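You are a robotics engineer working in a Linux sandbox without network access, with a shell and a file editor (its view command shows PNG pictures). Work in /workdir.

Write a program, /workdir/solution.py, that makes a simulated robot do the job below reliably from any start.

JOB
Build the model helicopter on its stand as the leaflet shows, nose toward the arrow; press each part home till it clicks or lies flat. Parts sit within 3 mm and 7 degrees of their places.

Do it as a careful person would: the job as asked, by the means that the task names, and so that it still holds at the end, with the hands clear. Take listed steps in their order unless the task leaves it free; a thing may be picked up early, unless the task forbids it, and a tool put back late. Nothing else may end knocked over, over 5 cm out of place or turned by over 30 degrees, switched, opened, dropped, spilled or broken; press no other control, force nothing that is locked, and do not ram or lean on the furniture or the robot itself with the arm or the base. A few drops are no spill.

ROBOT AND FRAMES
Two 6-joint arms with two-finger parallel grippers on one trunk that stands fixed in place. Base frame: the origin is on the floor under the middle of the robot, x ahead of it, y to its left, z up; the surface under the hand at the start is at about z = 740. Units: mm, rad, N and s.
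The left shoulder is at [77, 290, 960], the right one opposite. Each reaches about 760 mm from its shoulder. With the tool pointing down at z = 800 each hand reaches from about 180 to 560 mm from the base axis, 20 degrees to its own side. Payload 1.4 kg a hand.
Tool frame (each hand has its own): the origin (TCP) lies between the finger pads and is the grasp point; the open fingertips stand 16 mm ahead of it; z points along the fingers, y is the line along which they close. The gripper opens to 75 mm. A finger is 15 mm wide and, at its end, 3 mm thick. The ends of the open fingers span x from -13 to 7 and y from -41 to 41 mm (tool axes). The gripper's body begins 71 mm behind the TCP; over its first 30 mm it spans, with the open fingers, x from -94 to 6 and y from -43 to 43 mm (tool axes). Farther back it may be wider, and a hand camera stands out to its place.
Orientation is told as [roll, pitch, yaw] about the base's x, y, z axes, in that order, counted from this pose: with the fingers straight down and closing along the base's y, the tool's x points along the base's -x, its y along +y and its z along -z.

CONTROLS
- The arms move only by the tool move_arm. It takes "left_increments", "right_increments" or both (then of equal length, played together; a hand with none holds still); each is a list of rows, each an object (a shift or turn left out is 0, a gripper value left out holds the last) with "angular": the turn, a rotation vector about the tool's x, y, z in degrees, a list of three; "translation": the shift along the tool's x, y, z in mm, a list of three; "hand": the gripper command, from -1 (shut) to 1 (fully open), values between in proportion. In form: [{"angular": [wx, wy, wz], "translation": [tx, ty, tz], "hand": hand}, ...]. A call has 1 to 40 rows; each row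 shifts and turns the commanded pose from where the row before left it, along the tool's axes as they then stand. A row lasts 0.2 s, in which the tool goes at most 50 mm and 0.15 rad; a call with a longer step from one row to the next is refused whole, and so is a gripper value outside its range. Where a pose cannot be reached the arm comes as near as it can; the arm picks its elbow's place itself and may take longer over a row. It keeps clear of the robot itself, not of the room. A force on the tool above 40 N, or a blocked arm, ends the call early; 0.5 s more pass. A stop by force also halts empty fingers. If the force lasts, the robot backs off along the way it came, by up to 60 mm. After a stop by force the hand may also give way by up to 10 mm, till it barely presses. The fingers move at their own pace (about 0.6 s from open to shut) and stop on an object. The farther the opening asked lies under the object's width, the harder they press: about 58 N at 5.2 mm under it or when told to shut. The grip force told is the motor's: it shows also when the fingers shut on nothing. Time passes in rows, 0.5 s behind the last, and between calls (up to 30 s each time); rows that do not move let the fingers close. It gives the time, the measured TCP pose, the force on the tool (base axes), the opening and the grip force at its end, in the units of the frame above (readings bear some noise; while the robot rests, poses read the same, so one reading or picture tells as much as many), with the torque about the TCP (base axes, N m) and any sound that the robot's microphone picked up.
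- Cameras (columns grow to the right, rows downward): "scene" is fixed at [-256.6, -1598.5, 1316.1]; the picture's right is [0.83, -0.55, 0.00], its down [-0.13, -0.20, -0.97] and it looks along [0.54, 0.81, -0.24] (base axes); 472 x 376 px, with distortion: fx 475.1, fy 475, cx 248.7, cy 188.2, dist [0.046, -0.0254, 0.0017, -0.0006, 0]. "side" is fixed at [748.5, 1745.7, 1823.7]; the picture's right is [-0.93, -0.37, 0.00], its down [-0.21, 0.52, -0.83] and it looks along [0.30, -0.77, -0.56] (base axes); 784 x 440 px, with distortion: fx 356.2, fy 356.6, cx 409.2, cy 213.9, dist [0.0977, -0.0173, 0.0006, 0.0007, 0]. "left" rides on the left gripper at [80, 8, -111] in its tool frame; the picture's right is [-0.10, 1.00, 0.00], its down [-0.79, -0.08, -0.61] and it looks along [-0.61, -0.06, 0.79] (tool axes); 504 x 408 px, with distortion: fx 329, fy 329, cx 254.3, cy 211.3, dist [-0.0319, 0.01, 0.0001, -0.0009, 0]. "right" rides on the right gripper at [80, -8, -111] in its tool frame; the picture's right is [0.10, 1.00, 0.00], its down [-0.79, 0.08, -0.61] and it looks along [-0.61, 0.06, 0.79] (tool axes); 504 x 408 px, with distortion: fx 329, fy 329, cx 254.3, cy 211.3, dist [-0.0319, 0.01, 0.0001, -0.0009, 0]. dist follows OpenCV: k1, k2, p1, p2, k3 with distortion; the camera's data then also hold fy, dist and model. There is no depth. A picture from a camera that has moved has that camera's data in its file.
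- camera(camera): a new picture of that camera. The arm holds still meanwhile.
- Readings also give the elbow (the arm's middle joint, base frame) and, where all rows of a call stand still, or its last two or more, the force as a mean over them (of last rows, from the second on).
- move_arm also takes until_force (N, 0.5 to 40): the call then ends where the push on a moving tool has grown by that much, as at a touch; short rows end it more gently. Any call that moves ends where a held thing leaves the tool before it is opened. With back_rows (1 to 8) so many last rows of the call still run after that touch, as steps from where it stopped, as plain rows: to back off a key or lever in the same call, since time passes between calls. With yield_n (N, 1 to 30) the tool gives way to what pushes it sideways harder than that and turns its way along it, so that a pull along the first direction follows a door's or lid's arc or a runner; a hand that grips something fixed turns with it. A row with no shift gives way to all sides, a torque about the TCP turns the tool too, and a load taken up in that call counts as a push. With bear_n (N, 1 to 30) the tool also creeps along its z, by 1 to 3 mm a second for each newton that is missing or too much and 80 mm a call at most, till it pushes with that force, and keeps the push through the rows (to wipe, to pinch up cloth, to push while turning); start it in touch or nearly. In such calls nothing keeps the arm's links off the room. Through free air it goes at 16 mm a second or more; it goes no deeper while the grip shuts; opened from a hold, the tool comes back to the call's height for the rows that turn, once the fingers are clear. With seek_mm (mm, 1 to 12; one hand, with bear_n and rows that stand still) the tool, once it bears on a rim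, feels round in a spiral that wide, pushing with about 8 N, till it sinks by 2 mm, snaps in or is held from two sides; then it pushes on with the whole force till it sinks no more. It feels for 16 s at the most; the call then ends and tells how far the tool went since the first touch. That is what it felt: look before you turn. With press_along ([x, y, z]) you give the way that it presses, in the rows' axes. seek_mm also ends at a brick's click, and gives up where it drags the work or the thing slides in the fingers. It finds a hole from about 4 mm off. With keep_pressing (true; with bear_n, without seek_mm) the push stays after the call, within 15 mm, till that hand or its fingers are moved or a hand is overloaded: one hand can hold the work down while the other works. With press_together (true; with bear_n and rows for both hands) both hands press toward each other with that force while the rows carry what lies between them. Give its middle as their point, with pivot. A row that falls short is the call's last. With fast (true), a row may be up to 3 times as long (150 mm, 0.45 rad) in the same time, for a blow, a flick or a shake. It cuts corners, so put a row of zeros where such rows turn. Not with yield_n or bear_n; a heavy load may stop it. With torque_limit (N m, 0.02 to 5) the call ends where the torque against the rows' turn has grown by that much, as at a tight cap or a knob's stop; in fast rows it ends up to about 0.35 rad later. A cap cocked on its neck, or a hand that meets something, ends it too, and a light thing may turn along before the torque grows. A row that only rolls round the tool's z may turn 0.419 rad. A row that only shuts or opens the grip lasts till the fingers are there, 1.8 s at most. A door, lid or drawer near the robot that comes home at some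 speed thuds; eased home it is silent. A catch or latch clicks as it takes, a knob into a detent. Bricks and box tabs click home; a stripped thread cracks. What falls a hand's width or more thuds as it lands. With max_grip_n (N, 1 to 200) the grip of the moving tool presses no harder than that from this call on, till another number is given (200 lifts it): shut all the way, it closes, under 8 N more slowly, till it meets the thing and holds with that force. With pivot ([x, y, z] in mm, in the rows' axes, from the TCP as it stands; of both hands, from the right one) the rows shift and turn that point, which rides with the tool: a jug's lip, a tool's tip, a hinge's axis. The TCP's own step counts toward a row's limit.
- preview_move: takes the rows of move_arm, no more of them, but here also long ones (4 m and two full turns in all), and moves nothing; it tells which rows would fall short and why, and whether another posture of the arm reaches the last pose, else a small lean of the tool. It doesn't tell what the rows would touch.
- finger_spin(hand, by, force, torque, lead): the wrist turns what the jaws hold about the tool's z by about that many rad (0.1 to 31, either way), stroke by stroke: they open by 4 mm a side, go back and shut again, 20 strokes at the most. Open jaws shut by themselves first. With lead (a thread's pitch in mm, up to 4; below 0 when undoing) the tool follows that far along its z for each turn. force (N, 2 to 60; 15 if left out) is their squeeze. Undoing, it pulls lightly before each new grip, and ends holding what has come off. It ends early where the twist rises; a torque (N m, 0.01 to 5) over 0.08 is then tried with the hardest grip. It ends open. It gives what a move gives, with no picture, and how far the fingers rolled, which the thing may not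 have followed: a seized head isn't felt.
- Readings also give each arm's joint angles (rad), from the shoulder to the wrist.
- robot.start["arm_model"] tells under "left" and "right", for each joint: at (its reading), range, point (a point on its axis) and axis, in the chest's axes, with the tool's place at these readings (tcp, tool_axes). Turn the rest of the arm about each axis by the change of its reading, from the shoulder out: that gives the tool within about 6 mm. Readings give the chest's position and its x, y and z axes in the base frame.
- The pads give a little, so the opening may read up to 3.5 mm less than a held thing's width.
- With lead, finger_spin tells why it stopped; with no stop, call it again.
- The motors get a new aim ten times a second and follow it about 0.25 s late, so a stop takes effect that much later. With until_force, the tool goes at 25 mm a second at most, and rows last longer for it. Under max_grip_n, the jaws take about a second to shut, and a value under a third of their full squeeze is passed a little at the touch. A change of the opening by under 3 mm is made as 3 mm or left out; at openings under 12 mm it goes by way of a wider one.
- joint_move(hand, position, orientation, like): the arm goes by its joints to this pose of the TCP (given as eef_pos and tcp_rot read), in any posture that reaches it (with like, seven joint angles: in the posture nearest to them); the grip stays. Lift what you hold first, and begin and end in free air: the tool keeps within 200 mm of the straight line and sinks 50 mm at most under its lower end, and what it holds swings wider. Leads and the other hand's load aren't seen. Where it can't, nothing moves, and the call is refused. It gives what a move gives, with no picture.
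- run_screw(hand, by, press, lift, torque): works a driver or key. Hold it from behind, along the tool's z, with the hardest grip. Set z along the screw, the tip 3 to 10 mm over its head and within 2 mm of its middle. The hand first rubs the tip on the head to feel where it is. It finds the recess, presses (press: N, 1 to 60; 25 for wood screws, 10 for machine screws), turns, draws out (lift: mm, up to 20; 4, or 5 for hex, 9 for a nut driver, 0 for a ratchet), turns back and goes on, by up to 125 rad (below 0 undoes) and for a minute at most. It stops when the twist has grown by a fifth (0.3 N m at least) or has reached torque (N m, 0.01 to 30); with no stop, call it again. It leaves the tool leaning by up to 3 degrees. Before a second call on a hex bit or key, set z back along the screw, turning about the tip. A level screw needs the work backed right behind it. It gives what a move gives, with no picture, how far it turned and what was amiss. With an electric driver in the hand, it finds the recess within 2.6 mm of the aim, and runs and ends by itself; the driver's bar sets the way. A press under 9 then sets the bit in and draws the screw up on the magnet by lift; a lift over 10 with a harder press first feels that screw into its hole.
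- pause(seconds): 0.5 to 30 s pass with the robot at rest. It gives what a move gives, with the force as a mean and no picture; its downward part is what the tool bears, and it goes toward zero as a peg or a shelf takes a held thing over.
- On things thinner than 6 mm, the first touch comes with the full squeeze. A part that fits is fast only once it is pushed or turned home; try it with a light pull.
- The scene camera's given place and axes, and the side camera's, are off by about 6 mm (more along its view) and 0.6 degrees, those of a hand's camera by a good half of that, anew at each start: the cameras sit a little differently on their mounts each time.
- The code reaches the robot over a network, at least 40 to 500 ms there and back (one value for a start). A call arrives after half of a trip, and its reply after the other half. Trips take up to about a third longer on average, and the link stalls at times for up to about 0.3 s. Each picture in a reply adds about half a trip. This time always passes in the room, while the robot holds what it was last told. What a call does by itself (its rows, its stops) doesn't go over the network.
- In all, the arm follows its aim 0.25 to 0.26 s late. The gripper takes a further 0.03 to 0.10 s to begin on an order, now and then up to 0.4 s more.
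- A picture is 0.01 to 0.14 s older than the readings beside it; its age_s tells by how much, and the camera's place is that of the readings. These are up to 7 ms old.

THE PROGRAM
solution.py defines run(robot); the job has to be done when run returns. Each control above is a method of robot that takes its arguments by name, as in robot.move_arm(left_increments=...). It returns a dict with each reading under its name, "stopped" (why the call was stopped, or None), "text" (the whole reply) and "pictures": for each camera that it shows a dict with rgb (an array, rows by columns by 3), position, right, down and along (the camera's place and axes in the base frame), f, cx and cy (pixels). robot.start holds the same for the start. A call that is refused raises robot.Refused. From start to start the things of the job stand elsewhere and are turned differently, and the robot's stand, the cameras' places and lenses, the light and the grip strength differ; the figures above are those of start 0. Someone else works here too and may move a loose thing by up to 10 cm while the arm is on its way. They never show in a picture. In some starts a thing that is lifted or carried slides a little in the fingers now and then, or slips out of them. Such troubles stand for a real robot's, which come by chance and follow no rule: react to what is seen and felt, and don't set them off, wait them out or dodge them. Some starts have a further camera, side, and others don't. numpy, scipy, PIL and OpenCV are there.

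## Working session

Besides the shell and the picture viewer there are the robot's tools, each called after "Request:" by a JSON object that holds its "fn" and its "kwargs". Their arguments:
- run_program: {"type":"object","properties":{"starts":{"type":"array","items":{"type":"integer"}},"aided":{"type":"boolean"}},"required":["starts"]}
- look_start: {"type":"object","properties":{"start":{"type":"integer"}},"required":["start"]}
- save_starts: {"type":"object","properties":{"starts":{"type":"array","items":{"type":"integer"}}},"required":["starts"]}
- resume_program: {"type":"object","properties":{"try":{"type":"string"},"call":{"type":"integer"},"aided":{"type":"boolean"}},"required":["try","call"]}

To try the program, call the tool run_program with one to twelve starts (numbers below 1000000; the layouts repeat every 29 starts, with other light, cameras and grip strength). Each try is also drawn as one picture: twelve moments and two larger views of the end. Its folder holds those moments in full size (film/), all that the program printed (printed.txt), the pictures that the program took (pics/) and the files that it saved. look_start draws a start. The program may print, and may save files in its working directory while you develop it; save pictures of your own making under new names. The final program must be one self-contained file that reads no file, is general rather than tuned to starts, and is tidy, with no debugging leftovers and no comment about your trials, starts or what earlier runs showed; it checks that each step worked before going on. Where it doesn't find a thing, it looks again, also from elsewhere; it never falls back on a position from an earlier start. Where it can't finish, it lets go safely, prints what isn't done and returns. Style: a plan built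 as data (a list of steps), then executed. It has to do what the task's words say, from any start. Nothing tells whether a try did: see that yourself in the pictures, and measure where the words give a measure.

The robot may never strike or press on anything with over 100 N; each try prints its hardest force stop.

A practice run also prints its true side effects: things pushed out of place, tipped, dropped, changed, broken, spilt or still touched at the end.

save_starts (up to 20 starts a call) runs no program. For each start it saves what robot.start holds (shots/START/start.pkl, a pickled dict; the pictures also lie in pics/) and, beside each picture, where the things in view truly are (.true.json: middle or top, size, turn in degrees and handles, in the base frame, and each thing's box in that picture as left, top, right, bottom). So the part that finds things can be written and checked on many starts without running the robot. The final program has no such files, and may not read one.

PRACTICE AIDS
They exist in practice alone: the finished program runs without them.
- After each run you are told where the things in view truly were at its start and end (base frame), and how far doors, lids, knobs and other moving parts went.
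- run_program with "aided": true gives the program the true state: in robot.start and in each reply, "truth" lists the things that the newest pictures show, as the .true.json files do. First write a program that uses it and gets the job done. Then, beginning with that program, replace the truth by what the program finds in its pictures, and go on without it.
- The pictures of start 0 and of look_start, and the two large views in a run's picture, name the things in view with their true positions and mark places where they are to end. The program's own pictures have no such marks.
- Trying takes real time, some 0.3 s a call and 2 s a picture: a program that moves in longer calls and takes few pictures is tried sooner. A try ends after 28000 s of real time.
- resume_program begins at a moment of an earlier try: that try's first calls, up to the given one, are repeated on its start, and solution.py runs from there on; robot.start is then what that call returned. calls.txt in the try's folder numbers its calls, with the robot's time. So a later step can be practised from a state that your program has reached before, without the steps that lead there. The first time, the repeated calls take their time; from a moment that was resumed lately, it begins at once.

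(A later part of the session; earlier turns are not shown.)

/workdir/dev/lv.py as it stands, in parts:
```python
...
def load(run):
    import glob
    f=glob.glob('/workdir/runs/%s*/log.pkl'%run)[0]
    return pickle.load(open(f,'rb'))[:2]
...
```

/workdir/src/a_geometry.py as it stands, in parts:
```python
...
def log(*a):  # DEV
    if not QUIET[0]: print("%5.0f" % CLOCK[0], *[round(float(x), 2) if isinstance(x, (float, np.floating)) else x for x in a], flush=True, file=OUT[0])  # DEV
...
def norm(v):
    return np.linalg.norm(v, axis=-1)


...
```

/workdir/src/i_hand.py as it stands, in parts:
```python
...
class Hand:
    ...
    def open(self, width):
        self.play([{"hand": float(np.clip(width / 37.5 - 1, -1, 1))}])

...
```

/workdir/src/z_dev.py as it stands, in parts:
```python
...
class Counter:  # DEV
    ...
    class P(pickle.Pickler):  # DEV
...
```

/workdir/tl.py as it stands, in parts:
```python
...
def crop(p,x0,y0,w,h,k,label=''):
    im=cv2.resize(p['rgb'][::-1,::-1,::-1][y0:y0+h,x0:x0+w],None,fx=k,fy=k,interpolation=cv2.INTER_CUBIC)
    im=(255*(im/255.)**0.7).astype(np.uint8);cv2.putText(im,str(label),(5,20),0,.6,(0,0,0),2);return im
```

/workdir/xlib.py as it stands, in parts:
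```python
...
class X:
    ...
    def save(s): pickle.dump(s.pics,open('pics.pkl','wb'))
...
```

```bash
cd /workdir && cat src/i_hand.py src/j_fitting.py
```

```text
from h_sight import *
# ---------------------------------------------------------------- moving a hand

PARKED = np.array([-0.7, -0.3, 2.0, 1.3, np.pi / 2, 0])
GRIP_FORCE, TOUCH = 40, 2.1
STIFFNESS = np.array([75, 75, 70, 10, 10, 8]) * 1000.0  # N mm / rad, joint by joint


class Trouble(Exception):
    """A move did not go as planned."""


class Dropped(Trouble):
    """The part has left the fingers."""


class Hand:
    def __init__(self, robot, side, world):
        self.robot, self.side, self.world, self.cal = robot, side, world, world.cal
        self.held, self.parked, self.bias = None, False, np.zeros(6)
        self.table = table_colour([robot.start["pictures"][side]["rgb"]])
        self.note(robot.start)
        self.aim = self.q

    def note(self, reply):
        side = self.side
        R = Rotation.from_euler("xyz", reply[side + "_tcp_rot"]).as_matrix() @ FINGERS_DOWN
        self.q = backward(side, pose(R, reply[side + "_eef_pos"]))[0] + self.bias
        self.opening = max(0.0, reply[side + "_gripper_width"])
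        self.force = np.array(reply.get(side + "_mean force", reply[side + "_contact_force"]))
        self.stopped, self.short = reply.get("stopped"), "out of reach" in reply["text"]
        heard = "".join(line for line in reply["text"].splitlines() if line.startswith("heard"))
        self.world.clicks += heard.count("snap") - heard.count("pop")
        CLOCK[0] = reply["time"]  # DEV
        for line in reply["text"].split("\n"):  # DEV
            if line and not line.startswith(("left_", "right_", "left joints", "right joints", "time", "chest", "head", "stops so far")): log("   >", line.replace("out of reach, approached as far as the arm can", "OOR")[:200].split("; the commanded")[0])  # DEV

    @property
    def T(self):
        return self.cal.tool(self.side, self.q)

    def play(self, rows, **options):
        for first in range(0, len(rows), 40):
            self.note(self.robot.move_arm(**{self.side + "_increments": rows[first:first + 40]}, **options))
            if self.held and "left the tool" in (self.stopped or ""):
                raise Dropped()
            if self.stopped or self.short:
                return

    def follow(self, postures, pace=45.0, start=None, wait=2, **options):
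        """Goes in straight lines through the poses of these joint readings, by so many mm a row."""
        rows, last = [], forward(self.side, self.q if start is None else start)
        for goal in (forward(self.side, q) for q in postures):
            way, start = untwist(inv(last) @ goal), last
            count = int(max(norm(way[3:]) / pace, norm(way[:3]) / (0.0031 * pace))) + 1
            for i in range(count):
                step = untwist(inv(last) @ start @ twist(way * (i + 1) / count))
                rows.append({"angular": (step[:3] / DEG).tolist(), "translation": step[3:].tolist()})
                last = last @ twist(step)
        self.parked = False
        self.play(rows + [{}] * wait, **options)
        self.aim = self.q if self.stopped or self.short else postures[-1]

    def posture(self, T):
        return np.clip(self.cal.reading(self.side, T)[0], JOINT_LOW, JOINT_HIGH)

    def line(self, T, pace=12.0, **options):
        self.follow([self.posture(T)], pace, **options)

    def miss(self, T):
        return (T - self.T)[:3, 3]

    def home_in(self, T, across, upright):
        """Corrects for the joints' give until the tool is this near to a pose."""
        for _ in range(5):
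            miss = self.miss(T)
            near = norm(miss[:2]) < across and abs(miss[2]) < upright and norm(untwist(inv(self.T) @ T)[:3]) < 0.8 * DEG
            if near or self.force[2] > 5:
                break
            self.line(lifted(T, -0.4 * miss[2]))

    def reach(self, T):
        """Brings the empty hand down from over a tool pose, in steps; tells whether nothing was in its way."""
        self.home_in(backed(T, HOVER), 1.5, 6)
        for height in (20, 11, 3):
            if self.force[2] < 5:
                self.line(backed(T, height), 5)
        self.home_in(T, 1.2, 1.2)
        log("down", self.miss(T), self.stopped, self.force)  # DEV
        if self.force[2] > 5:
            self.line(backed(self.T, self.force[2] - 2))
        return norm(self.miss(T)) < 4.5

    def bodies(self, q, opening):
        T = self.cal.tool(self.side, q)
        return [(gripper(round(opening)), T)] + ([(self.held.kind.shape, T @ inv(self.held.grip))] if self.held else [])

    def outline(self, q, opening):
        bodies = self.bodies(q, opening)
        return np.vstack([move(T, shape.vertices) for shape, T in bodies] + [wrist_corners(self.side, bodies[0][1])])

    def gap(self, q, opening):
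        return min(self.world.gap(shape, T, 22) for shape, T in self.bodies(q, opening))

    def raised(self, q, height, inward):
        """A posture like q with everything above a height, drawn toward the shoulder by a share of the rise."""
        T, rise = forward(self.side, q), max(0, height - self.outline(q, self.opening)[:, 2].min())
        back = unit((shoulder(self.side) - T[:3, 3]) * (1, 1, 0))
        q = backward(self.side, shift(*(rise * (UP + inward * back))) @ T)[0] if rise else q
        return np.clip(q, JOINT_LOW + (0.02, 0.02, 0.12, 0.02, 0.02, 0.02), JOINT_HIGH - 0.02)

    def route(self, goal, opening):
        """Postures from here to a goal by the lowest way that keeps clear of everything."""
        ends = [(forward(self.side, q)[:3, 3], self.gap(q, opening), self.outline(q, opening)[:, 2].min())
                for q in (self.q, goal)]
        crowding = max(self.world.crowding(self.outline(q, opening)) for q in (self.q, goal))
        best = np.inf, []
        for height, inward in product(np.arange(self.world.safe_height, TABLE + 260, 35), (0.1, 0.6, 1.3)):
            corners = [self.q, self.raised(self.q, height, inward), self.raised(goal, height, inward), goal]
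            legs = [np.linspace(a, b, int(np.abs((b - a) * (1.6, 1.6, 1.3, 1, 1, 1)).max() / 0.075) + 2)[1:]
                    for a, b in zip(corners, corners[1:])]
            cost = (height - self.world.safe_height) / 400
            for q in np.vstack(legs):
                points, place = self.outline(q, opening), forward(self.side, q)[:3, 3]
                wanted = min([22] + [there + 0.15 * norm(place - end) - 1.5 for end, there, _ in ends])
                floor = min([self.world.safe_height - 12] + [low + 0.4 * norm((place - end)[:2]) - 4 for end, _, low in ends])
                cost += (max(0, wanted - self.gap(q, opening)) / 3) ** 2 + (max(0, floor - points[:, 2].min()) / 10) ** 2
                cost += 0.2 * max(0, self.world.crowding(points) - crowding)
                if cost > best[0]:
                    break
            best = min(best, (cost, list(np.vstack(legs))), key=lambda option: option[0])
            if best[0] < 0.1 + (height - self.world.safe_height) / 400:
                break
        if best[0] > 1: log("route cost", best[0])  # DEV
        return best[1]

    def travel(self, T, opening=None):
        """Goes through free air to a tool pose; the empty fingers take an opening."""
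        goal, opening = self.posture(T), self.opening if self.held or opening is None else opening
        if opening < self.opening - 3:
            self.open(opening)
        for near in (12, 25, 25):
            direct = norm(self.miss(T)) < near and np.abs(goal - self.q).max() < near / 80
            self.follow([goal] if direct else self.route(goal, self.opening), 20 if direct else 45)
            if self.stopped:
                raise Trouble("the %s hand met something on its way" % self.side)
            if direct or norm(self.miss(T)) < 5:
                break
        else:
            raise Trouble("the %s hand cannot reach its goal" % self.side)
        if opening > self.opening + 3:
            self.open(opening)

    def beside(self, T):
        """A tool pose a little above and beside another, from which the camera sees another background."""
        q = self.posture(T)
        q = self.raised(q, self.outline(q, self.opening)[:, 2].min() + 30, 0.4)
        aside = max((q + (turn, 0, 0, 0, 0, 0) for turn in (-0.05, 0.05)), key=lambda q: self.gap(q, self.opening))
        return self.cal.tool(self.side, aside)

    def widest(self, T):
        """The widest opening, for the best view, that leaves room round the fingers at a tool pose."""
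        return next((opening for opening in (75, 55, 40) if self.world.gap(gripper(opening), T, 7) >= 7
                     and hull_points(T, opening)[:, 2].min() > TABLE + 7), None)

    def park(self):
        if not self.parked:
            self.travel(self.cal.tool(self.side, PARKED))
            self.parked = True

    def open(self, width):
        self.play([{"hand": float(np.clip(width / 37.5 - 1, -1, 1))}])

    def shut(self):
        self.play([{"hand": -1.0}], max_grip_n=GRIP_FORCE)

    def release(self, margin):
        self.held = None
        self.open(self.opening + margin)

    def picture(self):
        """A picture from the hand at rest; the hand's readings are brought into line with the camera's."""
        for _ in range(4):
            data = self.robot.camera(camera=self.side)["pictures"][self.side]
            picture = Picture(data, self.side, self.opening, self.table, self.held)
            if norm((forward(self.side, picture.q) - forward(self.side, self.q - self.bias))[:3, 3]) < 1.8:
                break
            log("moving")  # DEV
            self.note(self.robot.pause(seconds=0.5))
        self.bias, self.aim, self.q = self.bias + picture.q - self.q, self.aim + picture.q - self.q, picture.q
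        picture.number = len(SHOTS); SHOTS.append(dict(truth=self.robot.truth, data=data, side=self.side, opening=self.opening, table=self.table, time=CLOCK[0]))  # DEV
        return picture

    def give(self, force):
        """How far the soft joints must be aimed beyond their readings for the held part's foot to push with a force."""
        T, points, axes = chain(self.side, self.q)
        return np.cross(axes, move(T, inv(self.held.grip)[:3, 3]) - points) @ force / STIFFNESS

    def lower(self, tool, floor, steer=True):
        """Goes down toward a tool pose in short steps, till the load bears or the hand is this high over the pose."""
        for _ in range(30):
            if self.force[2] > TOUCH or -self.miss(tool)[2] < floor:
                break
            if steer and self.force[2] < 1:
                self.aim = self.q
            level = min(self.cal.tool(self.side, q)[2, 3] for q in (self.q, self.aim)) - 2.8
            self.follow([self.posture(lifted(tool, level - tool[2, 3]))], 3, self.aim)

    def lean(self, T, force, pace=4.0):
        """Aims at a tool pose and, beyond it, at a push with a force."""
        self.follow([self.posture(T) + self.give(force)], pace, self.aim)

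    def bear(self, force):
        """Brings the downward push up to a force, and eases any push to the side."""
        self.follow([self.aim + self.give((self.force - force * UP) * (0.4, 0.4, 1))], 5.0, self.aim, 3)

    def relax(self):
        """Brings the arm's aim back to where the tool is, so that it no longer pushes."""
        for _ in range(3):
            self.follow([self.q], 8.0, self.aim)
            if self.force[2] < 2.5:
                break
SHOTS = []  # DEV
from i_hand import *
# ---------------------------------------------------------------- fitting a part by feel

FLEX = 0.25  # mm that the readings sink for each newton without the part moving
NUDGE = 6.0
NEARLY_HOME = 4.7


class Fitting:
    """One try at putting the held part into its seat."""

    def __init__(self, hand, step, seat):
        self.hand, self.step, self.seat, self.tool = hand, step, seat, seat @ hand.held.grip
        self.clicks = hand.world.clicks

    def offset(self):
        return (self.hand.T @ inv(self.hand.held.grip) - self.seat)[:3, 3]

    def height(self):
        return self.offset()[2] + FLEX * max(0, self.hand.force[2])

    def astray(self):
        """Whether the part is so far off its line that it must have slipped off the rim."""
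        return norm(self.offset()[:2]) > 7.5

    def state(self, tag, *a):  # DEV
        x = untwist(inv(self.seat) @ self.hand.T @ inv(self.hand.held.grip))  # DEV
        log(tag, x[:3] / DEG, self.offset(), "h", self.height(), "F", self.hand.force, *a)  # DEV

    def land(self):
        """Lowers the part till it touches, or till it is past the rim and then as far as it slides."""
        hand, entry = self.hand, self.step.entry
        for height in (8, 5):
            if hand.force[2] < TOUCH:
                hand.line(lifted(self.tool, entry + height), 3)
        hand.lower(self.tool, max(entry - 5, 0))
        self.state("land")  # DEV
        if self.height() < entry - 4.5:
            self.slide()

    def slide(self):
        """Slides the part down as far as it goes under a light push."""
        hand = self.hand
        tool = shift(*self.offset()[:2] / 2, 0) @ self.tool
        for _ in range(8):
            hand.lower(tool, -3, steer=False)
            before = self.height()
            self.state("low")  # DEV
            if before < 2 or self.astray():
                break
            hand.lean(hand.T, -NUDGE * UP)
            if self.height() > before - 1.5:
                break
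        self.state("slide")  # DEV

    def feel(self, reach):
        """Rubs the part lightly to and fro over the rim, in a star; tells whether it has dropped in."""
        hand, rim = self.hand, self.height()
        push, drag, bias = TOUCH, 0.8, np.zeros(3)
        start = np.arctan2(-self.offset()[1], -self.offset()[0])
        for leg in range(14):
            spot = reach * rz(start + leg * 160 * DEG)[:, 0]
            way = unit((spot - self.offset()) * (1, 1, 0))
            hand.lean(shift(*spot) @ lifted(self.tool, rim), drag * way + bias - push * UP)
            self.state("leg", spot[:2], "drag", drag, "push", push)  # DEV
            if self.height() < rim - 2.2:
                return True
            if self.astray():
                break
            miss = (spot - self.offset()) * (1, 1, 0)
            drag = np.clip(drag + 0.12 * miss @ way, 0, 2.5)
            bias += 0.06 * miss
            push += 0.5 * (TOUCH - hand.force[2])
        return False

    def home(self):
        if self.step.clicks:
            return self.hand.world.clicks > self.clicks
        return -4.5 < self.height() < 2.8 and self.hand.force[2] > 3.5 and not self.astray()

    def press(self):
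        """Presses harder and harder till the part is home and all that should have clicked has done so."""
        hand, due = self.hand, sum(step.clicks for step in PLAN[:PLAN.index(self.step) + 1])
        hand.lean(hand.T, -NUDGE * UP)
        for force in (8, 13, 18, 23, 28, 32):
            hand.bear(force)
            self.state("press %d" % force)  # DEV
            home = self.home()
            if home and hand.world.clicks >= due or self.height() < -4.5:
                break
        hand.relax()
        self.state("relaxed")  # DEV
        return home

    def complete(self, reach):
        """Works the part past each rim that stops it and presses it home; tells whether it is there."""
        self.land()
        rim, entry = self.height(), self.step.entry
        if rim < min(NEARLY_HOME, 0.62 * entry):
            return self.press()
        for _ in range(3):
            if not self.feel(reach) or self.astray():
                break
            self.slide()
            if self.height() - max(0, rim - entry) < NEARLY_HOME:
                return self.press()
        return self.height() < min(entry - 2, NEARLY_HOME + 1.5) and self.press()

    def withdraw(self):
        self.hand.relax()
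        self.hand.line(lifted(self.tool, self.step.entry + 13), 6)
```

```bash
cd /workdir && cat src/k_job.py src/z_dev.py
```

```text
from j_fitting import *
# ---------------------------------------------------------------- the job

# Tool poses from which the left hand overlooks its half of the table: x, y, z, heading and lean; the right one mirrors them.
OVERLOOKS = [(240, 130, 980, 0, 0), (390, 110, 970, 0, 0), (490, 110, 950, -10, 12), (435, 375, 950, 10, 18),
             (390, 430, 970, 0, 0), (240, 440, 980, 0, 0)]
SEARCH_ORDER = [[FRAME], [GEAR], [CANOPY], [UPPER_ROTOR], [LOWER_ROTOR], [BLOCK, BLOCK_WITH_SHAFT], [SHAFT], [TAIL],
                [BATTERY], [FLYBAR], [MOTOR], [MOTOR], [RECEIVER], [SWASHPLATE], [SPACER]]


class Builder:
    def __init__(self, robot):
        self.world = World()
        self.cal, self.sight = self.world.cal, Sight(self.world)
        self.hands = {side: Hand(robot, side, self.world) for side in SIDE}
        self.early_moves_left, self.refits_left = dict.fromkeys(PLAN, 4), dict.fromkeys(PLAN, 2)

    def use(self, side):
        """One hand at work, with the other out of its way."""
        for hand in self.hands.values():
            if hand.side != side:
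                hand.park()
        return self.hands[side]

    def holder(self):
        return next((hand for hand in self.hands.values() if hand.held), None)

    # ---- looking round

    def overlook(self, hand, places=OVERLOOKS):
        pictures, s = [], SIDE[hand.side]
        for x, y, z, heading, lean in places:
            hand.travel(pose(rz(s * heading * DEG) @ ry(-lean * DEG) @ FINGERS_DOWN, (x, s * y, z)), 75)
            pictures.append(hand.picture())
        return pictures

    def viewpoints(self, hand, point, distances):
        """Postures from which the hand's camera has a point in plain view, with the gripper clear of the table."""
        mount, toward = self.cal.mount(hand.side), point - shoulder(hand.side)
        sight = mount[:3, :3] @ (0, -0.25, 0.97)
        tools = []
        for heading, lean, distance in product(np.arange(-100, 101, 20), (-40, -25, -10, 5, 20, 35, 50), distances):
            R = rz(np.arctan2(toward[1], toward[0]) + heading * DEG) @ ry(-lean * DEG) @ FINGERS_DOWN
            tools.append(pose(R, point - R @ (mount[:3, 3] + distance * sight)))
        tools = np.array(tools)
        postures, room = self.cal.reading(hand.side, tools)
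        points = hull_points(tools, 75.0)
        good = (room > 0.1) & (points[..., 2].min(1) > self.world.safe_height - 5)
        good &= self.world.crowding(np.hstack([points, wrist_corners(hand.side, tools)])) < 1
        return list(postures[good])

    def calibrate(self, hand):
        """Looks at the stand from postures that differ as much as they can."""
        postures = self.viewpoints(hand, self.world.stand.T[:3, 3], (260, 320))
        if len(postures) < 15:
            postures += self.viewpoints(hand, self.world.stand.T[:3, 3], (370, 420))
        chosen = [postures[len(postures) // 2]]
        while len(chosen) < 6:
            chosen.append(max(postures, key=lambda q: norm(np.array(chosen) - q).min()))
        for q, opening in zip(sorted(chosen, key=lambda q: q[5]), (75, 50, 26, 12, 50, 75)):
            hand.travel(self.cal.tool(hand.side, q), opening)
            picture = hand.picture()
            self.sight.learn_mount(picture)
            self.sight.measure(picture, self.world.stand)

    def survey(self):
        """Finds the stand, learns the arms' errors on it, and finds the parts."""
        pictures = []
        for side in SIDE:
            hand = self.use(side)
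            own = self.overlook(hand, OVERLOOKS[::-1])
            hand.table = table_colour([picture.rgb for picture in own])
            for picture in own:
                picture.table = hand.table
            self.sight.learn_mount(own[0])
            if not self.world.stand:
                self.sight.find_model(own)
            pictures += own
        if not self.world.stand:
            raise Trouble("the stand is nowhere to be seen")
        self.sight.map_ground(pictures, 115)
        for side in reversed(SIDE):
            self.calibrate(self.use(side))
        for kinds in SEARCH_ORDER:
            if kinds != [SHAFT] or not self.world.loose(SHAFT):
                self.sight.find(kinds, pictures)
        self.sight.map_ground(pictures, 35)
        self.world.safe_height = TABLE + 65

    def confirm(self, hand, part):
        """Where the hand sees a loose part, or None if that is not near its place; then it is looked for nearby."""
        picture, before = hand.picture(), part.T
        seen = self.sight.locate(picture, part)
        if seen is not None and part.kind.alike(before, seen):
            return part.kind.nearest(seen, before)
        log("not there")  # DEV
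        self.world.things.remove(part)
        if not self.sight.find([part.kind], [picture], before[:3, 3], 130, tumbled=True):
            self.world.illusions.append(part)

    def look_round(self, finds):
        """Looks over the table with one hand, then with the other, till a search of the pictures succeeds."""
        pictures = []
        for side in sorted(SIDE, key=lambda side: self.hands[side].parked):
            pictures += self.overlook(self.use(side))
            if finds(pictures):
                return True
        return False

    def search(self, kind):
        if not self.look_round(lambda pictures: self.sight.find([kind], pictures, tumbled=True)):
            raise Trouble("the %s is nowhere to be seen" % kind.name)

    # ---- handling

    def approach(self, side, part, tool):
        """Goes over a tool pose at a part and looks; gives how the part's place is to be corrected, or None."""
        hand, before, above = self.use(side), part.T, backed(tool, HOVER)
        hand.travel(above, hand.widest(above) or 25)
        seen = self.confirm(hand, part)
        return None if seen is None else seen @ inv(before)

    def retreat(self, hand):
        """Draws the open hand off a part and opens it wide for a look."""
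        hand.line(backed(hand.T, HOVER))
        if (hand.widest(hand.T) or 0) > hand.opening + 3:
            hand.open(hand.widest(hand.T))

    def swing(self, part, swing):
        hand, correction = self.hands[swing.side], self.approach(swing.side, part, swing.tool)
        if correction is not None:
            hand.open(0)
            hand.reach(correction @ swing.tool)
            hand.line(correction @ swing.end, 8, until_force=12)
            log("swung", hand.miss(correction @ swing.end), hand.stopped)  # DEV
            self.world.things.remove(part)
            self.retreat(hand)
            self.sight.find([part.kind], [hand.picture()], part.T[:3, 3], 100)

    def take(self, step, part, pick):
        hand, correction = self.hands[pick.side], self.approach(pick.side, part, pick.tool)
        if correction is None:
            return
        pick.tool, pick.part = correction @ pick.tool, correction @ pick.part
        hand.open(pick.opening)
        if hand.reach(pick.tool):
            hand.shut()
            log("shut", hand.miss(pick.tool), "width", hand.opening, pick.width, hand.force)  # DEV
            hand.held = self.sight.measure_grip(hand.picture(), step, part, pick)
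        if hand.held:
            self.world.things.remove(part)
            hand.line(lifted(hand.T, max(HOVER, part.sunk + 18)))
        else:
            log("missed", hand.miss(pick.tool), hand.opening, hand.force)  # DEV
            self.world.mishaps.append((part.kind, pick.grip))
            hand.open(pick.opening)
            self.retreat(hand)
            self.confirm(hand, part)

    def carry(self, hand, T):
        """Brings the held part to a tool pose; gives a picture from there if the part still sits about as it did."""
        held, before, pictures = hand.held, hand.held.grip, []
        for goal in (hand.beside(T), T):
            hand.travel(goal)
            if hand.opening < held.width - 4.5:
                raise Dropped()
            pictures.append(hand.picture())
        self.sight.follow_grip(pictures[1].shared_with(pictures[0]), held)
        change = held.kind.offset(inv(before), inv(held.grip))
        return pictures[1] if norm(change[:3]) < 6 * DEG and norm(change[3:]) < 5 else None

    def leave(self, pick):
        """Puts the held part down on the table."""
        hand = self.hands[pick.side]
        if self.carry(hand, lifted(pick.tool, 20)):
            self.set_down(hand, pick.part)

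    def set_down(self, hand, T):
        part, tool = Thing(hand.held.kind, T), T @ hand.held.grip
        hand.line(lifted(tool, 9))
        hand.lower(tool, -9)
        hand.relax()
        log("set down", hand.miss(tool), hand.stopped, hand.force)  # DEV
        hand.release(TAKE_MARGIN)
        self.world.things.append(part)
        self.retreat(hand)
        self.confirm(hand, part)

    def seat(self, step, pick):
        """Makes one try at putting the held part into its seat; after three, it has to be taken anew."""
        hand = self.hands[pick.side]
        held, picture = hand.held, self.carry(hand, lifted(pick.tool, step.entry + 12))
        if not picture:
            return
        model = self.sight.fit_model(picture)
        if model.quality < GOOD_FIT and not held.stand_checked:
            log("stand?")  # DEV
            held.stand_checked = True
            self.look_round(self.sight.find_model)
            self.use(hand.side)
            return
        seat = step.kind.nearest(self.sight.seat(picture, model, step), pick.part)
        if norm((seat - pick.part)[:3, 3]) > 10 and norm((seat - self.world.seat(step))[:3, 3]) < 8:
            return
        fitting = Fitting(hand, step, seat)
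        if fitting.complete(reach=2.5 + 1.5 * held.tries):
            hand.release(LEAVE_MARGIN)
            self.retreat(hand)
            self.world.build(step)
            self.inspect(hand, step, self.world.clicks > fitting.clicks)
            return
        fitting.withdraw()
        held.tries += 1
        if held.tries == 3:
            self.world.mishaps.append((step.kind, held.planned))
            held.fits = False

    def views(self, hand, thing):
        """A picture from where the hand is, then others that overlook a thing from either side."""
        yield hand.picture()
        postures = sorted(self.viewpoints(hand, move(thing.T, thing.kind.shape.middle), (200, 260)), key=lambda q: q[5])
        for q in postures[len(postures) // 5::len(postures) // 2 + 1]:
            hand.travel(self.cal.tool(hand.side, q), 75)
            yield hand.picture()

    def inspect(self, hand, step, clicked):
        """Checks the part that was fitted last; one that is missing or sits badly counts as loose again."""
        world, part, offset = self.world, self.world.fitted[-1], np.zeros(6)
        if step.clicks and clicked:
            self.sight.misplacement(hand.picture(), part)  # DEV
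            return
        offsets = (self.sight.misplacement(picture, part) for picture in self.views(hand, part))
        offset = next((offset for offset in offsets if offset is not None), None)
        if offset is None:
            log("missing")  # DEV
            world.things.remove(world.fitted.pop())
        elif (step.clicks or offset[5] > 3.5 or norm(offset[:3]) > 5.5 * DEG) and self.refits_left[step]:
            log("refit")  # DEV
            self.refits_left[step] -= 1
            world.things.remove(world.fitted.pop())
            world.things.append(Thing(step.kind, part.T @ twist(offset), sunk=step.entry - offset[5]))

    # ---- the steps

    def early_moves(self):
        """A later step's part that the growing model would shut in, with the moves that fetch it in time."""
        world = self.world
        for step in PLAN[len(world.fitted) + 1:]:
            first = world.steps_before(step)
            if not self.early_moves_left[step] or any(other.kind is step.kind for other in PLAN[PLAN.index(step) + 1:]):
                continue
            for part in world.loose(step.kind):
                if part.later is None:
                    part.later = Planner(world.after(first, part), step, part).solve()[0]
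                if part.later > 15:
                    cost, moves = Planner(world, step, part).solve()
                    if cost < part.later - 1.5 and (cost < 17 or len(first) == 1
                                                    or cost < Planner(world.after(first[:1], part), step, part).solve()[0] - 0.3):
                        self.early_moves_left[step] -= 1
                        return step, part, moves

    def next_moves(self, step):
        """What to do next on the way to this step's end: a step, its loose part if none is held, and the moves."""
        if self.holder():
            held = self.holder().held
            return held.step, None, Planner(self.world, held.step, held=held).solve()[1]
        if not self.world.loose(step.kind):
            self.search(step.kind)
        ways = ((*Planner(self.world, step, part).solve(), part) for part in self.world.loose(step.kind))
        return self.early_moves() or (step, *min(ways, key=lambda way: way[0])[:0:-1])

    def act(self, step, part, moves):
        """Makes the first of the moves."""
        log("==", step.kind.name, describe(moves))  # DEV
        if not moves and not part:
            self.put_back()
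        elif not moves:
            raise Trouble("no way was found to bring the %s to its place" % step.kind.name)
        elif isinstance(moves[0], Swing):
            self.swing(part, moves[0])
        elif part:
            self.take(step, part, moves[0])
        elif moves[0].station.seat:
            self.seat(step, moves[0])
        else:
            self.leave(moves[0])

    def put_back(self):
        """Puts the held part down where it was taken from."""
        hand = self.holder()
        held = hand.held
        self.world.mishaps.append((held.kind, held.planned))
        self.use(hand.side).travel(lifted(held.origin @ held.grip, HOVER + 10))
        self.set_down(hand, held.origin)

    def do(self, step):
        """Works till the step's part is home."""
        troubles = 0
        for _ in range(40):
            if step in PLAN[:len(self.world.fitted)]:
                return
            checkpoint(self)  # DEV
            try:
                self.act(*self.next_moves(step))
            except Dropped:
                log("DROPPED")  # DEV
                self.holder().held = None
            except Trouble as trouble:
                log("TROUBLE", trouble)  # DEV
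                troubles += 1
                if troubles > 2:
                    raise
        raise Trouble("the %s would not go into its place" % step.kind.name)

    def stand_clear(self):
        """Puts down what is still held and parks both hands."""
        try:
            if self.holder():
                self.put_back()
        except Trouble as trouble:
            print("Could not put the part down:", trouble)
        for hand in sorted(self.hands.values(), key=lambda hand: hand.parked):
            hand.park()

    def undone(self):
        """What is still to be done, in words."""
        missing = ["fit the " + step.kind.name for step in PLAN[len(self.world.fitted):]]
        loose = self.world.clicks < sum(step.clicks for step in PLAN[:len(self.world.fitted)])
        return missing + ["press home a part that has come loose"] * loose


def describe(moves):  # DEV
    lean = lambda T: '%+d' % (np.degrees(np.arccos(min(1, -T[2, 2]))) * (-1 if T[2, 0] > 0 else 1)) + ('/t%d' % np.degrees(np.arcsin(T[2, 1])) if abs(T[2, 1]) > .05 else '')  # DEV
    return ' '.join('SW:' + a.side[0] + lean(a.tool) if isinstance(a, Swing) else a.side[0] + lean(a.tool) + ('s%d' % (a.skew / DEG) if a.skew else '') + 'w%d' % a.width for a in moves)  # DEV


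def run(robot):
    builder = begin(robot)  # DEV
    try:
        if not RESUME:  # DEV
            builder.survey()
        for step in PLAN[:STEPS]:
            builder.do(step)
    except Trouble as trouble:
        print("Stopped:", trouble)
    except Exception:  # DEV
        import traceback; traceback.print_exc(file=__import__("sys").stdout)  # DEV
    try:
        builder.stand_clear()
    except Trouble as trouble:
        print("Could not stand clear:", trouble)
    print("Not done: " + "; ".join(builder.undone()) if builder.undone() else "The helicopter is built.")
    finish()  # DEV
from k_job import *  # DEV
STEPS, RESUME, CHECKS, CALLS = 14, None, [], [0]  # DEV
import io, base64, zlib  # DEV
class Counter:  # DEV
    def __init__(self, robot): self.r, self.start = robot, robot.start  # DEV
    def __getattr__(self, name):  # DEV
        def call(**a):  # DEV
            CALLS[0] += 1  # DEV
            reply = getattr(self.r, name)(**a); self.truth = reply.get("truth")  # DEV
            return reply  # DEV
        return call  # DEV
def checkpoint(builder):  # DEV
    names = {id(k): n for n, k in globals().items() if isinstance(k, Kind) or n in ("Builder", "World", "Calibration", "Thing", "Landmark", "Sight", "Hand", "Held", "Fitted")}; names.update({id(s): i for i, s in enumerate(PLAN)})  # DEV
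    class P(pickle.Pickler):  # DEV
        def persistent_id(self, o): return "robot" if isinstance(o, Counter) else names.get(id(o))  # DEV
    f = io.BytesIO(); P(f).dump((builder, CALLS[0], CLOCK[0]))  # DEV
    CHECKS.append((CALLS[0], len(builder.world.fitted), bool(builder.holder()), zlib.compress(f.getvalue()))); log("CHECK", CALLS[0])  # DEV
def restore(blob, robot):  # DEV
    class U(pickle.Unpickler):  # DEV
        def persistent_load(self, n): return robot if n == "robot" else PLAN[n] if isinstance(n, int) else globals()[n]  # DEV
    return U(io.BytesIO(zlib.decompress(blob))).load()  # DEV
def begin(robot):  # DEV
    robot = Counter(robot); OUT[0] = open("log.txt", "w")  # DEV
    if not RESUME: return Builder(robot)  # DEV
    builder, CALLS[0], CLOCK[0] = restore(base64.b64decode(RESUME), robot)  # DEV
    return builder  # DEV
def finish():  # DEV
    pickle.dump((SHOTS, EVENTS, CHECKS), open("log.pkl", "wb")); print("cpu %.0f, time %.0f, calls %d, pictures %d" % (time.process_time(), CLOCK[0], CALLS[0], len(SHOTS)))  # DEV
```

```bash
cd /workdir; cat dev/sm.py; cat dev/sl.py; cat /tmp/t.py 2>/dev/null | head -80; ls runs/025_start0
```

```text
"""python dev/sm.py RUNPREFIX [from-kind]: one line per move"""
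import sys,glob,re
for f in sorted(glob.glob('/workdir/runs/%s*/log.txt'%sys.argv[1])):
    print('#####',f.split('/')[-2]);out=[];legs=0;on=len(sys.argv)<3
    def add(s):
        if out: out[-1]+=' '+s
    for l in open(f):
        t,l=l[:5].strip(),re.sub(r'\s+',' ',l[6:].strip()).replace('[ ','[').replace(' ]',']').replace('-0. ','0 ').replace('. ',' ').replace('.]',']')
        h=re.search(r' h (\S+)',l)
        if l.startswith('leg'): legs+=1;continue
        if legs: add('L%d'%legs);legs=0
        if l.startswith('CHECK'): ck=l[6:]
        elif l.startswith('=='): on=on or sys.argv[2] in l;out.append('%s/%s %s:'%(t,ck,l[3:])) if on else 0
        elif l.startswith('land'):
            if out: out[-1]=re.sub(r' \|\S+$','',out[-1])
            add('|%.0f'%float(h[1]))
        elif l.startswith('slide'):
            if out: out[-1]=re.sub(r' s[-\d]+$','',out[-1])
            add('s%.0f'%float(h[1]))
        elif l.startswith('press'): last=l.split()[1]
        elif l.startswith('relaxed'): add('P%s h%.1f'%(last,float(h[1])))
        elif l.startswith('> heard'): add(l[9:].upper())
        elif l.startswith('RESULT'): add('R'+l[l.index('['):])
        elif l.startswith('grip'): add('q'+l.split(' q ')[1].split()[0])
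        elif l.startswith('held q'): hq=l
        elif l.startswith('slid'): add('SLID('+hq[7:]+')')
        elif l.startswith('down'):
            if 'None' not in l or abs(float(l.split(']')[0].split()[-1]))>5: add(l[:70])
        elif l.startswith(('model','locate','shut','set down','moving','low')): pass
        elif out: (add('{'+l[:90]+'}') if not out[-1].endswith(l[:90]+'}') else 0)
        elif on and not l.startswith('find'): print(t,l[:100])
    print('\n'.join(o[:420] for o in out))
"""python dev/sl.py RUNPREFIX: errors at the seat of the estimate at the grip, of the one in use, and of others"""
import sys,glob
sys.path.insert(0,'/workdir/dev')
from lv import *
NAME={'stand':'building stand','battery':'flight battery','spacer':'rotor spacer','frame':'helicopter frame'}
def cases(prefixes):
  for d in sorted(sum([glob.glob('/workdir/runs/%s*'%p) for p in prefixes],[])):
    run=d.split('/')[-1];S,E=load(run+'' if run[-2:].isdigit() else run) if False else pickle.load(open(d+'/log.pkl','rb'))[:2];g=None
    for n,s in enumerate(S):
        ev={e[0]:e for e in E if e[1]==n}
        if 'grip' in ev: g=(n,ev['grip']);first=True
        if 'held' in ev and 'model' in ev and s.get('truth') and g and first:
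            k=KINDS[ev['held'][2]];tt=[t for t in s['truth'] if t['name']==NAME.get(k.name,k.name)];st=[t for t in s['truth'] if t['name']=='building stand']
            if not tt or not st or ev['model'][3][0][1]<.45: continue
            first=False;t=max(tt,key=lambda t:t['centre'][2]);M=ev['model'][3][0][0]
            dd=rz(-st[0]['yaw']*DEG)@(np.array(t['centre'])-np.r_[st[0]['centre'][:2],740])
            def err(T,M=M,k=k,dd=dd,t=t):
                R=inv(M)@T;return np.r_[move(R,k.shape.middle)-dd,np.arccos(min(1,R[2,2]))/DEG-t.get('tilt',0)]
            yield run,k,S,g[0],g[1][3][0],n,ev,err
if __name__=='__main__':
  for run,k,S,n0,g,n,ev,err in cases(sys.argv[1:]):
    a,b=err(g[0]),err(ev['held'][3][0][0])
    if norm(a-b)>1.8 or norm(b[:2])>2.2: print(run[1:].replace('start',''),n,k.name[:8].ljust(8),'grip',a,'used',b,'q %.2f %.2f'%(g[1],ev['held'][3][0][1]))
import sys
sys.path.insert(0,'/workdir/dev')
from sl import *
for run,k,S,n0,g,n,ev,err in cases(sys.argv[1:]):
    P=[Picture(s['data'],s['side'],s['opening'],s['table']) for s in (S[n0],S[n-1],S[n])]
    mount=ev['before'][3][4];T=g[0];grip=inv(mount@T)
    scr=[(hand_outline(round(P[0].opening)),inv(mount),0.7)]
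    tr=Tracing(P[0],k.shape,T,scr);p=P[2].shared_with(P[1])
    creep=spread([0.3,0.5,0.3],[0.15,0.1,0.15]);slip=spread([1.5,5,2] if k.shape.radius>25 else [1,4,1],[2.5,0.3,2.5])
    spin=spread([0,0,k in SPINNING],0)
    f=Fit(p,tr,T,carry(grip,creep)+spin,scr);s=Fit(p,tr,T,carry(grip,slip)+spin*9,scr)
    d=untwist(inv(grip)@inv(mount@s.T))/([DEG]*3+[1]*3)
    flag=s.quality>f.quality+0.04 or f.quality<0.5 or norm(err(T)[:2])>2.2
    if flag: print(run[1:].replace('start',''),n,k.name[:8].ljust(8),'q %.2f %.2f n%d'%(f.quality,s.quality,f.seen),'grip',err(T),'firm',err(f.T),'slid',err(s.T),d)
calls.txt
film
film.png
log.pkl
log.txt
pics
printed.txt
solution.py
```

```bash
cd /workdir && cat > /tmp/y.py <<'E'
import pickle,glob
for d in sorted(glob.glob('runs/02[235]_start*')):
    try: S=pickle.load(open(d+'/log.pkl','rb'))[0]
    except Exception as e: continue
    last={}
    for s in S:
        for t in s.get('truth') or []: last[t['name']]=t
    if 'flybar' in last and last['flybar']['centre'][2]>890:
        y=last['building stand']['yaw']
        print(d,[ (n,round((last[n]['yaw']-y+90)%180-90,1)) for n in ('helicopter frame','lower rotor','upper rotor','flybar')])
print(last['lower rotor']);print(last['building stand'])
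E
python /tmp/y.py; cat runs/025_start0/printed.txt | head -20; cat start0/pics/000_side.true.json 2>/dev/null | head -c 1500; ls start0/pics
```

```text
runs/022_start0 [('helicopter frame', 0.0), ('lower rotor', 62.0), ('upper rotor', -41.0), ('flybar', -2.0)]
runs/022_start1 [('helicopter frame', 0.0), ('lower rotor', 64.0), ('upper rotor', -53.0), ('flybar', -1.0)]
runs/022_start2 [('helicopter frame', 0.0), ('lower rotor', -83.0), ('upper rotor', -18.0), ('flybar', -27.0)]
runs/023_start2 [('helicopter frame', -1.0), ('lower rotor', 65.0), ('upper rotor', -21.0), ('flybar', -1.0)]
runs/023_start3 [('helicopter frame', 0.0), ('lower rotor', 82.0), ('upper rotor', -38.0), ('flybar', -1.0)]
runs/023_start5 [('helicopter frame', -1.0), ('lower rotor', -60.0), ('upper rotor', -50.0), ('flybar', -1.0)]
runs/023_start6 [('helicopter frame', 0.0), ('lower rotor', 67.0), ('upper rotor', -24.0), ('flybar', 1.0)]
runs/025_start0 [('helicopter frame', 1.0), ('lower rotor', 65.0), ('upper rotor', -23.0), ('flybar', 1.0)]
runs/025_start14 [('helicopter frame', 0.0), ('lower rotor', 64.0), ('upper rotor', -25.0), ('flybar', 0.0)]
runs/025_start3 [('helicopter frame', -1.0), ('lower rotor', 63.0), ('upper rotor', -25.0), ('flybar', -1.0)]
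runs/025_start4 [('helicopter frame', 1.0), ('lower rotor', 66.0), ('upper rotor', -23.0), ('flybar', 0.0)]
runs/025_start7 [('helicopter frame', 0.0), ('lower rotor', 65.0), ('upper rotor', -24.0), ('flybar', 0.0)]
{'name': 'lower rotor', 'centre': [627.0, 125.0, 747.0], 'size': [268.0, 26.0, 14.0], 'yaw': -90.0, 'tilt': 0, 'foot_top_z': [740.0, 754.0]}
{'name': 'building stand', 'centre': [475.0, -10.0, 749.0], 'size': [180.0, 104.0, 19.0], 'yaw': -90.0, 'tilt': 0, 'foot_top_z': [740.0, 759.0]}
The helicopter is built.
cpu 146, time 1416, calls 762, pictures 117
000_left.json
000_left.png
000_right.json
000_right.png
000_scene.json
000_scene.png
000_side.json
000_side.png
```

```bash
cd /workdir && ls runs/006_start0/pics | head -40; ls v | head -60; grep -n "RESULT.*rotor" runs/025_start{0,3,4,7}/log.txt
```

```text
000_left.json
000_left.png
000_right.json
000_right.png
000_scene.json
000_scene.png
000_side.json
000_side.png
003_left.json
003_left.png
005_left.json
005_left.png
007_left.json
007_left.png
011_left.json
011_left.png
013_left.json
013_left.png
015_left.json
015_left.png
017_left.json
017_left.png
019_left.json
019_left.png
022_left.json
022_left.png
024_left.json
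024_left.png
026_left.json
026_left.png
028_left.json
028_left.png
a.png
b.png
c.png
runs/025_start0/log.txt:315: 1187 RESULT lower rotor [-0.3 -0.8 -0.4  0.1  0.2  2.3] q 0.69 0.75
runs/025_start0/log.txt:351: 1340 RESULT upper rotor [ 1.6 -0.1  0.2  0.6  0.2  1.4] q 0.68 0.76
runs/025_start3/log.txt:303: 1271 RESULT lower rotor [-0.3  0.6 -0.2 -1.  -0.2  2.4] q 0.67 0.70
runs/025_start3/log.txt:348: 1436 RESULT upper rotor [ 0.4  0.3  0.3 -1.7 -0.1  2.1] q 0.68 0.83
runs/025_start4/log.txt:494: 1409 RESULT lower rotor [ 0.2 -0.9 -0.5  0.1  0.1  1.9] q 0.69 0.77
runs/025_start4/log.txt:557: 1558 RESULT upper rotor [ 3.1 -0.4  0.4  0.9  0.2  1.5] q 0.66 0.74
runs/025_start7/log.txt:318: 1179 RESULT lower rotor [-1.1  0.4  0.2 -1.8  0.1  2.3] q 0.75 0.78
runs/025_start7/log.txt:355: 1314 RESULT upper rotor [ 0.3 -0.4  0.3  1.3  0.4  2.3] q 0.60 0.81
```

```bash
cd /workdir && python -c "
from PIL import Image
import glob
fs=sorted(glob.glob('runs/006_start0/pics/0[0-2][1-9]_left.png'))
ims=[Image.open(f).convert('RGB').resize((378,306)) for f in fs]
W=Image.new('RGB',(378*4,306*3))
for i,m in enumerate(ims[:12]): W.paste(m,(378*(i%4),306*(i//4)))
W.save('v/a.png');print(fs)"
```

```text
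['runs/006_start0/pics/003_left.png', 'runs/006_start0/pics/005_left.png', 'runs/006_start0/pics/007_left.png', 'runs/006_start0/pics/011_left.png', 'runs/006_start0/pics/013_left.png', 'runs/006_start0/pics/015_left.png', 'runs/006_start0/pics/017_left.png', 'runs/006_start0/pics/019_left.png', 'runs/006_start0/pics/022_left.png', 'runs/006_start0/pics/024_left.png', 'runs/006_start0/pics/026_left.png', 'runs/006_start0/pics/028_left.png']
```

View /workdir/v/a.png

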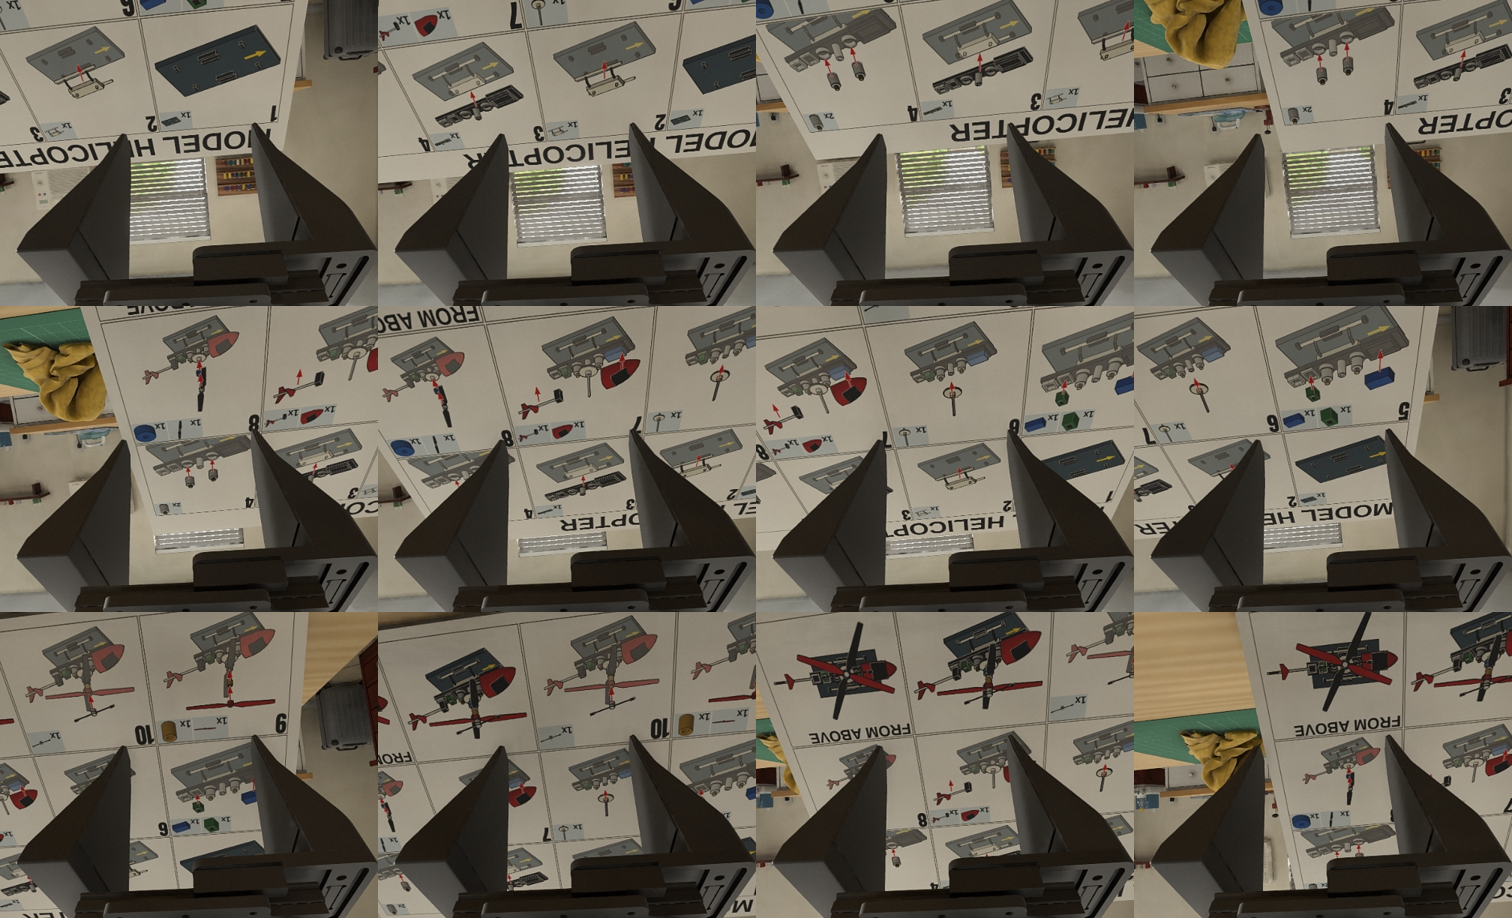

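```bash
cd /workdir && python -c "
from PIL import Image
a=Image.open('runs/006_start0/pics/026_left.png').convert('RGB').crop((0,0,260,200)).resize((1040,800),Image.LANCZOS)
a.save('v/a.png')"
```

```text
(no output)
```

View /workdir/v/a.png

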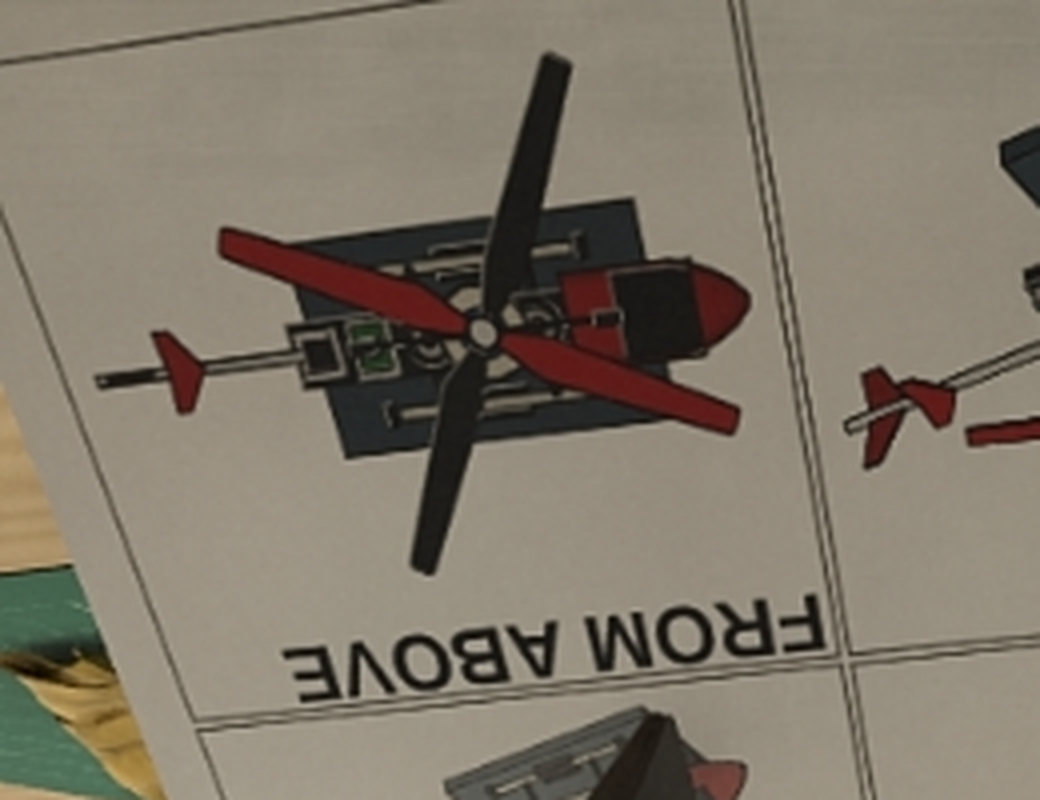

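```bash
cd /workdir && python -c "
import numpy as np,cv2
h=lambda p:np.r_[p,1.];L=lambda a,b:np.cross(h(a),h(b));P=lambda l,m:(np.cross(l,m)/np.cross(l,m)[2])[:2]
v=P(L((731,0),(838,650)),L((0,205),(198,720)))
top,bot=L((305,240),(633,199)),L((345,459),(650,422));lf,rt=L((345,459),v),L((633,199),v)
C=np.array([P(top,lf),P(top,rt),P(bot,rt),P(bot,lf)],np.float32);print(C)
H=cv2.getPerspectiveTransform(C,np.array([(89.7,-51.7),(-89.7,-51.7),(-89.7,51.7),(89.7,51.7)],np.float32))
for n,p in (('black',[(558,57),(423,571)]),('red',[(222,243),(737,421)]),('tail',[(97,381),(750,301)])):
    q=cv2.perspectiveTransform(np.array([p],np.float32),H)[0];d=q[1]-q[0];print(n,q,np.degrees(np.arctan(d[1]/d[0])),np.linalg.norm(d))
"
```

```text
[[278.61612 243.29799]
 [633.      199.     ]
 [677.40546 418.6754 ]
 [345.      459.     ]]
black [[ -67.88224  -114.21164 ]
 [  66.086555  113.79598 ]] 59.563084 264.45248
red [[ 117.38304   -54.88718 ]
 [-120.73571    56.393734]] -25.048267 262.83832
tail [[ 2.0360193e+02 -9.9123389e-02]
 [-1.3853133e+02  7.6854102e-02]] -0.029470291 342.1333
```

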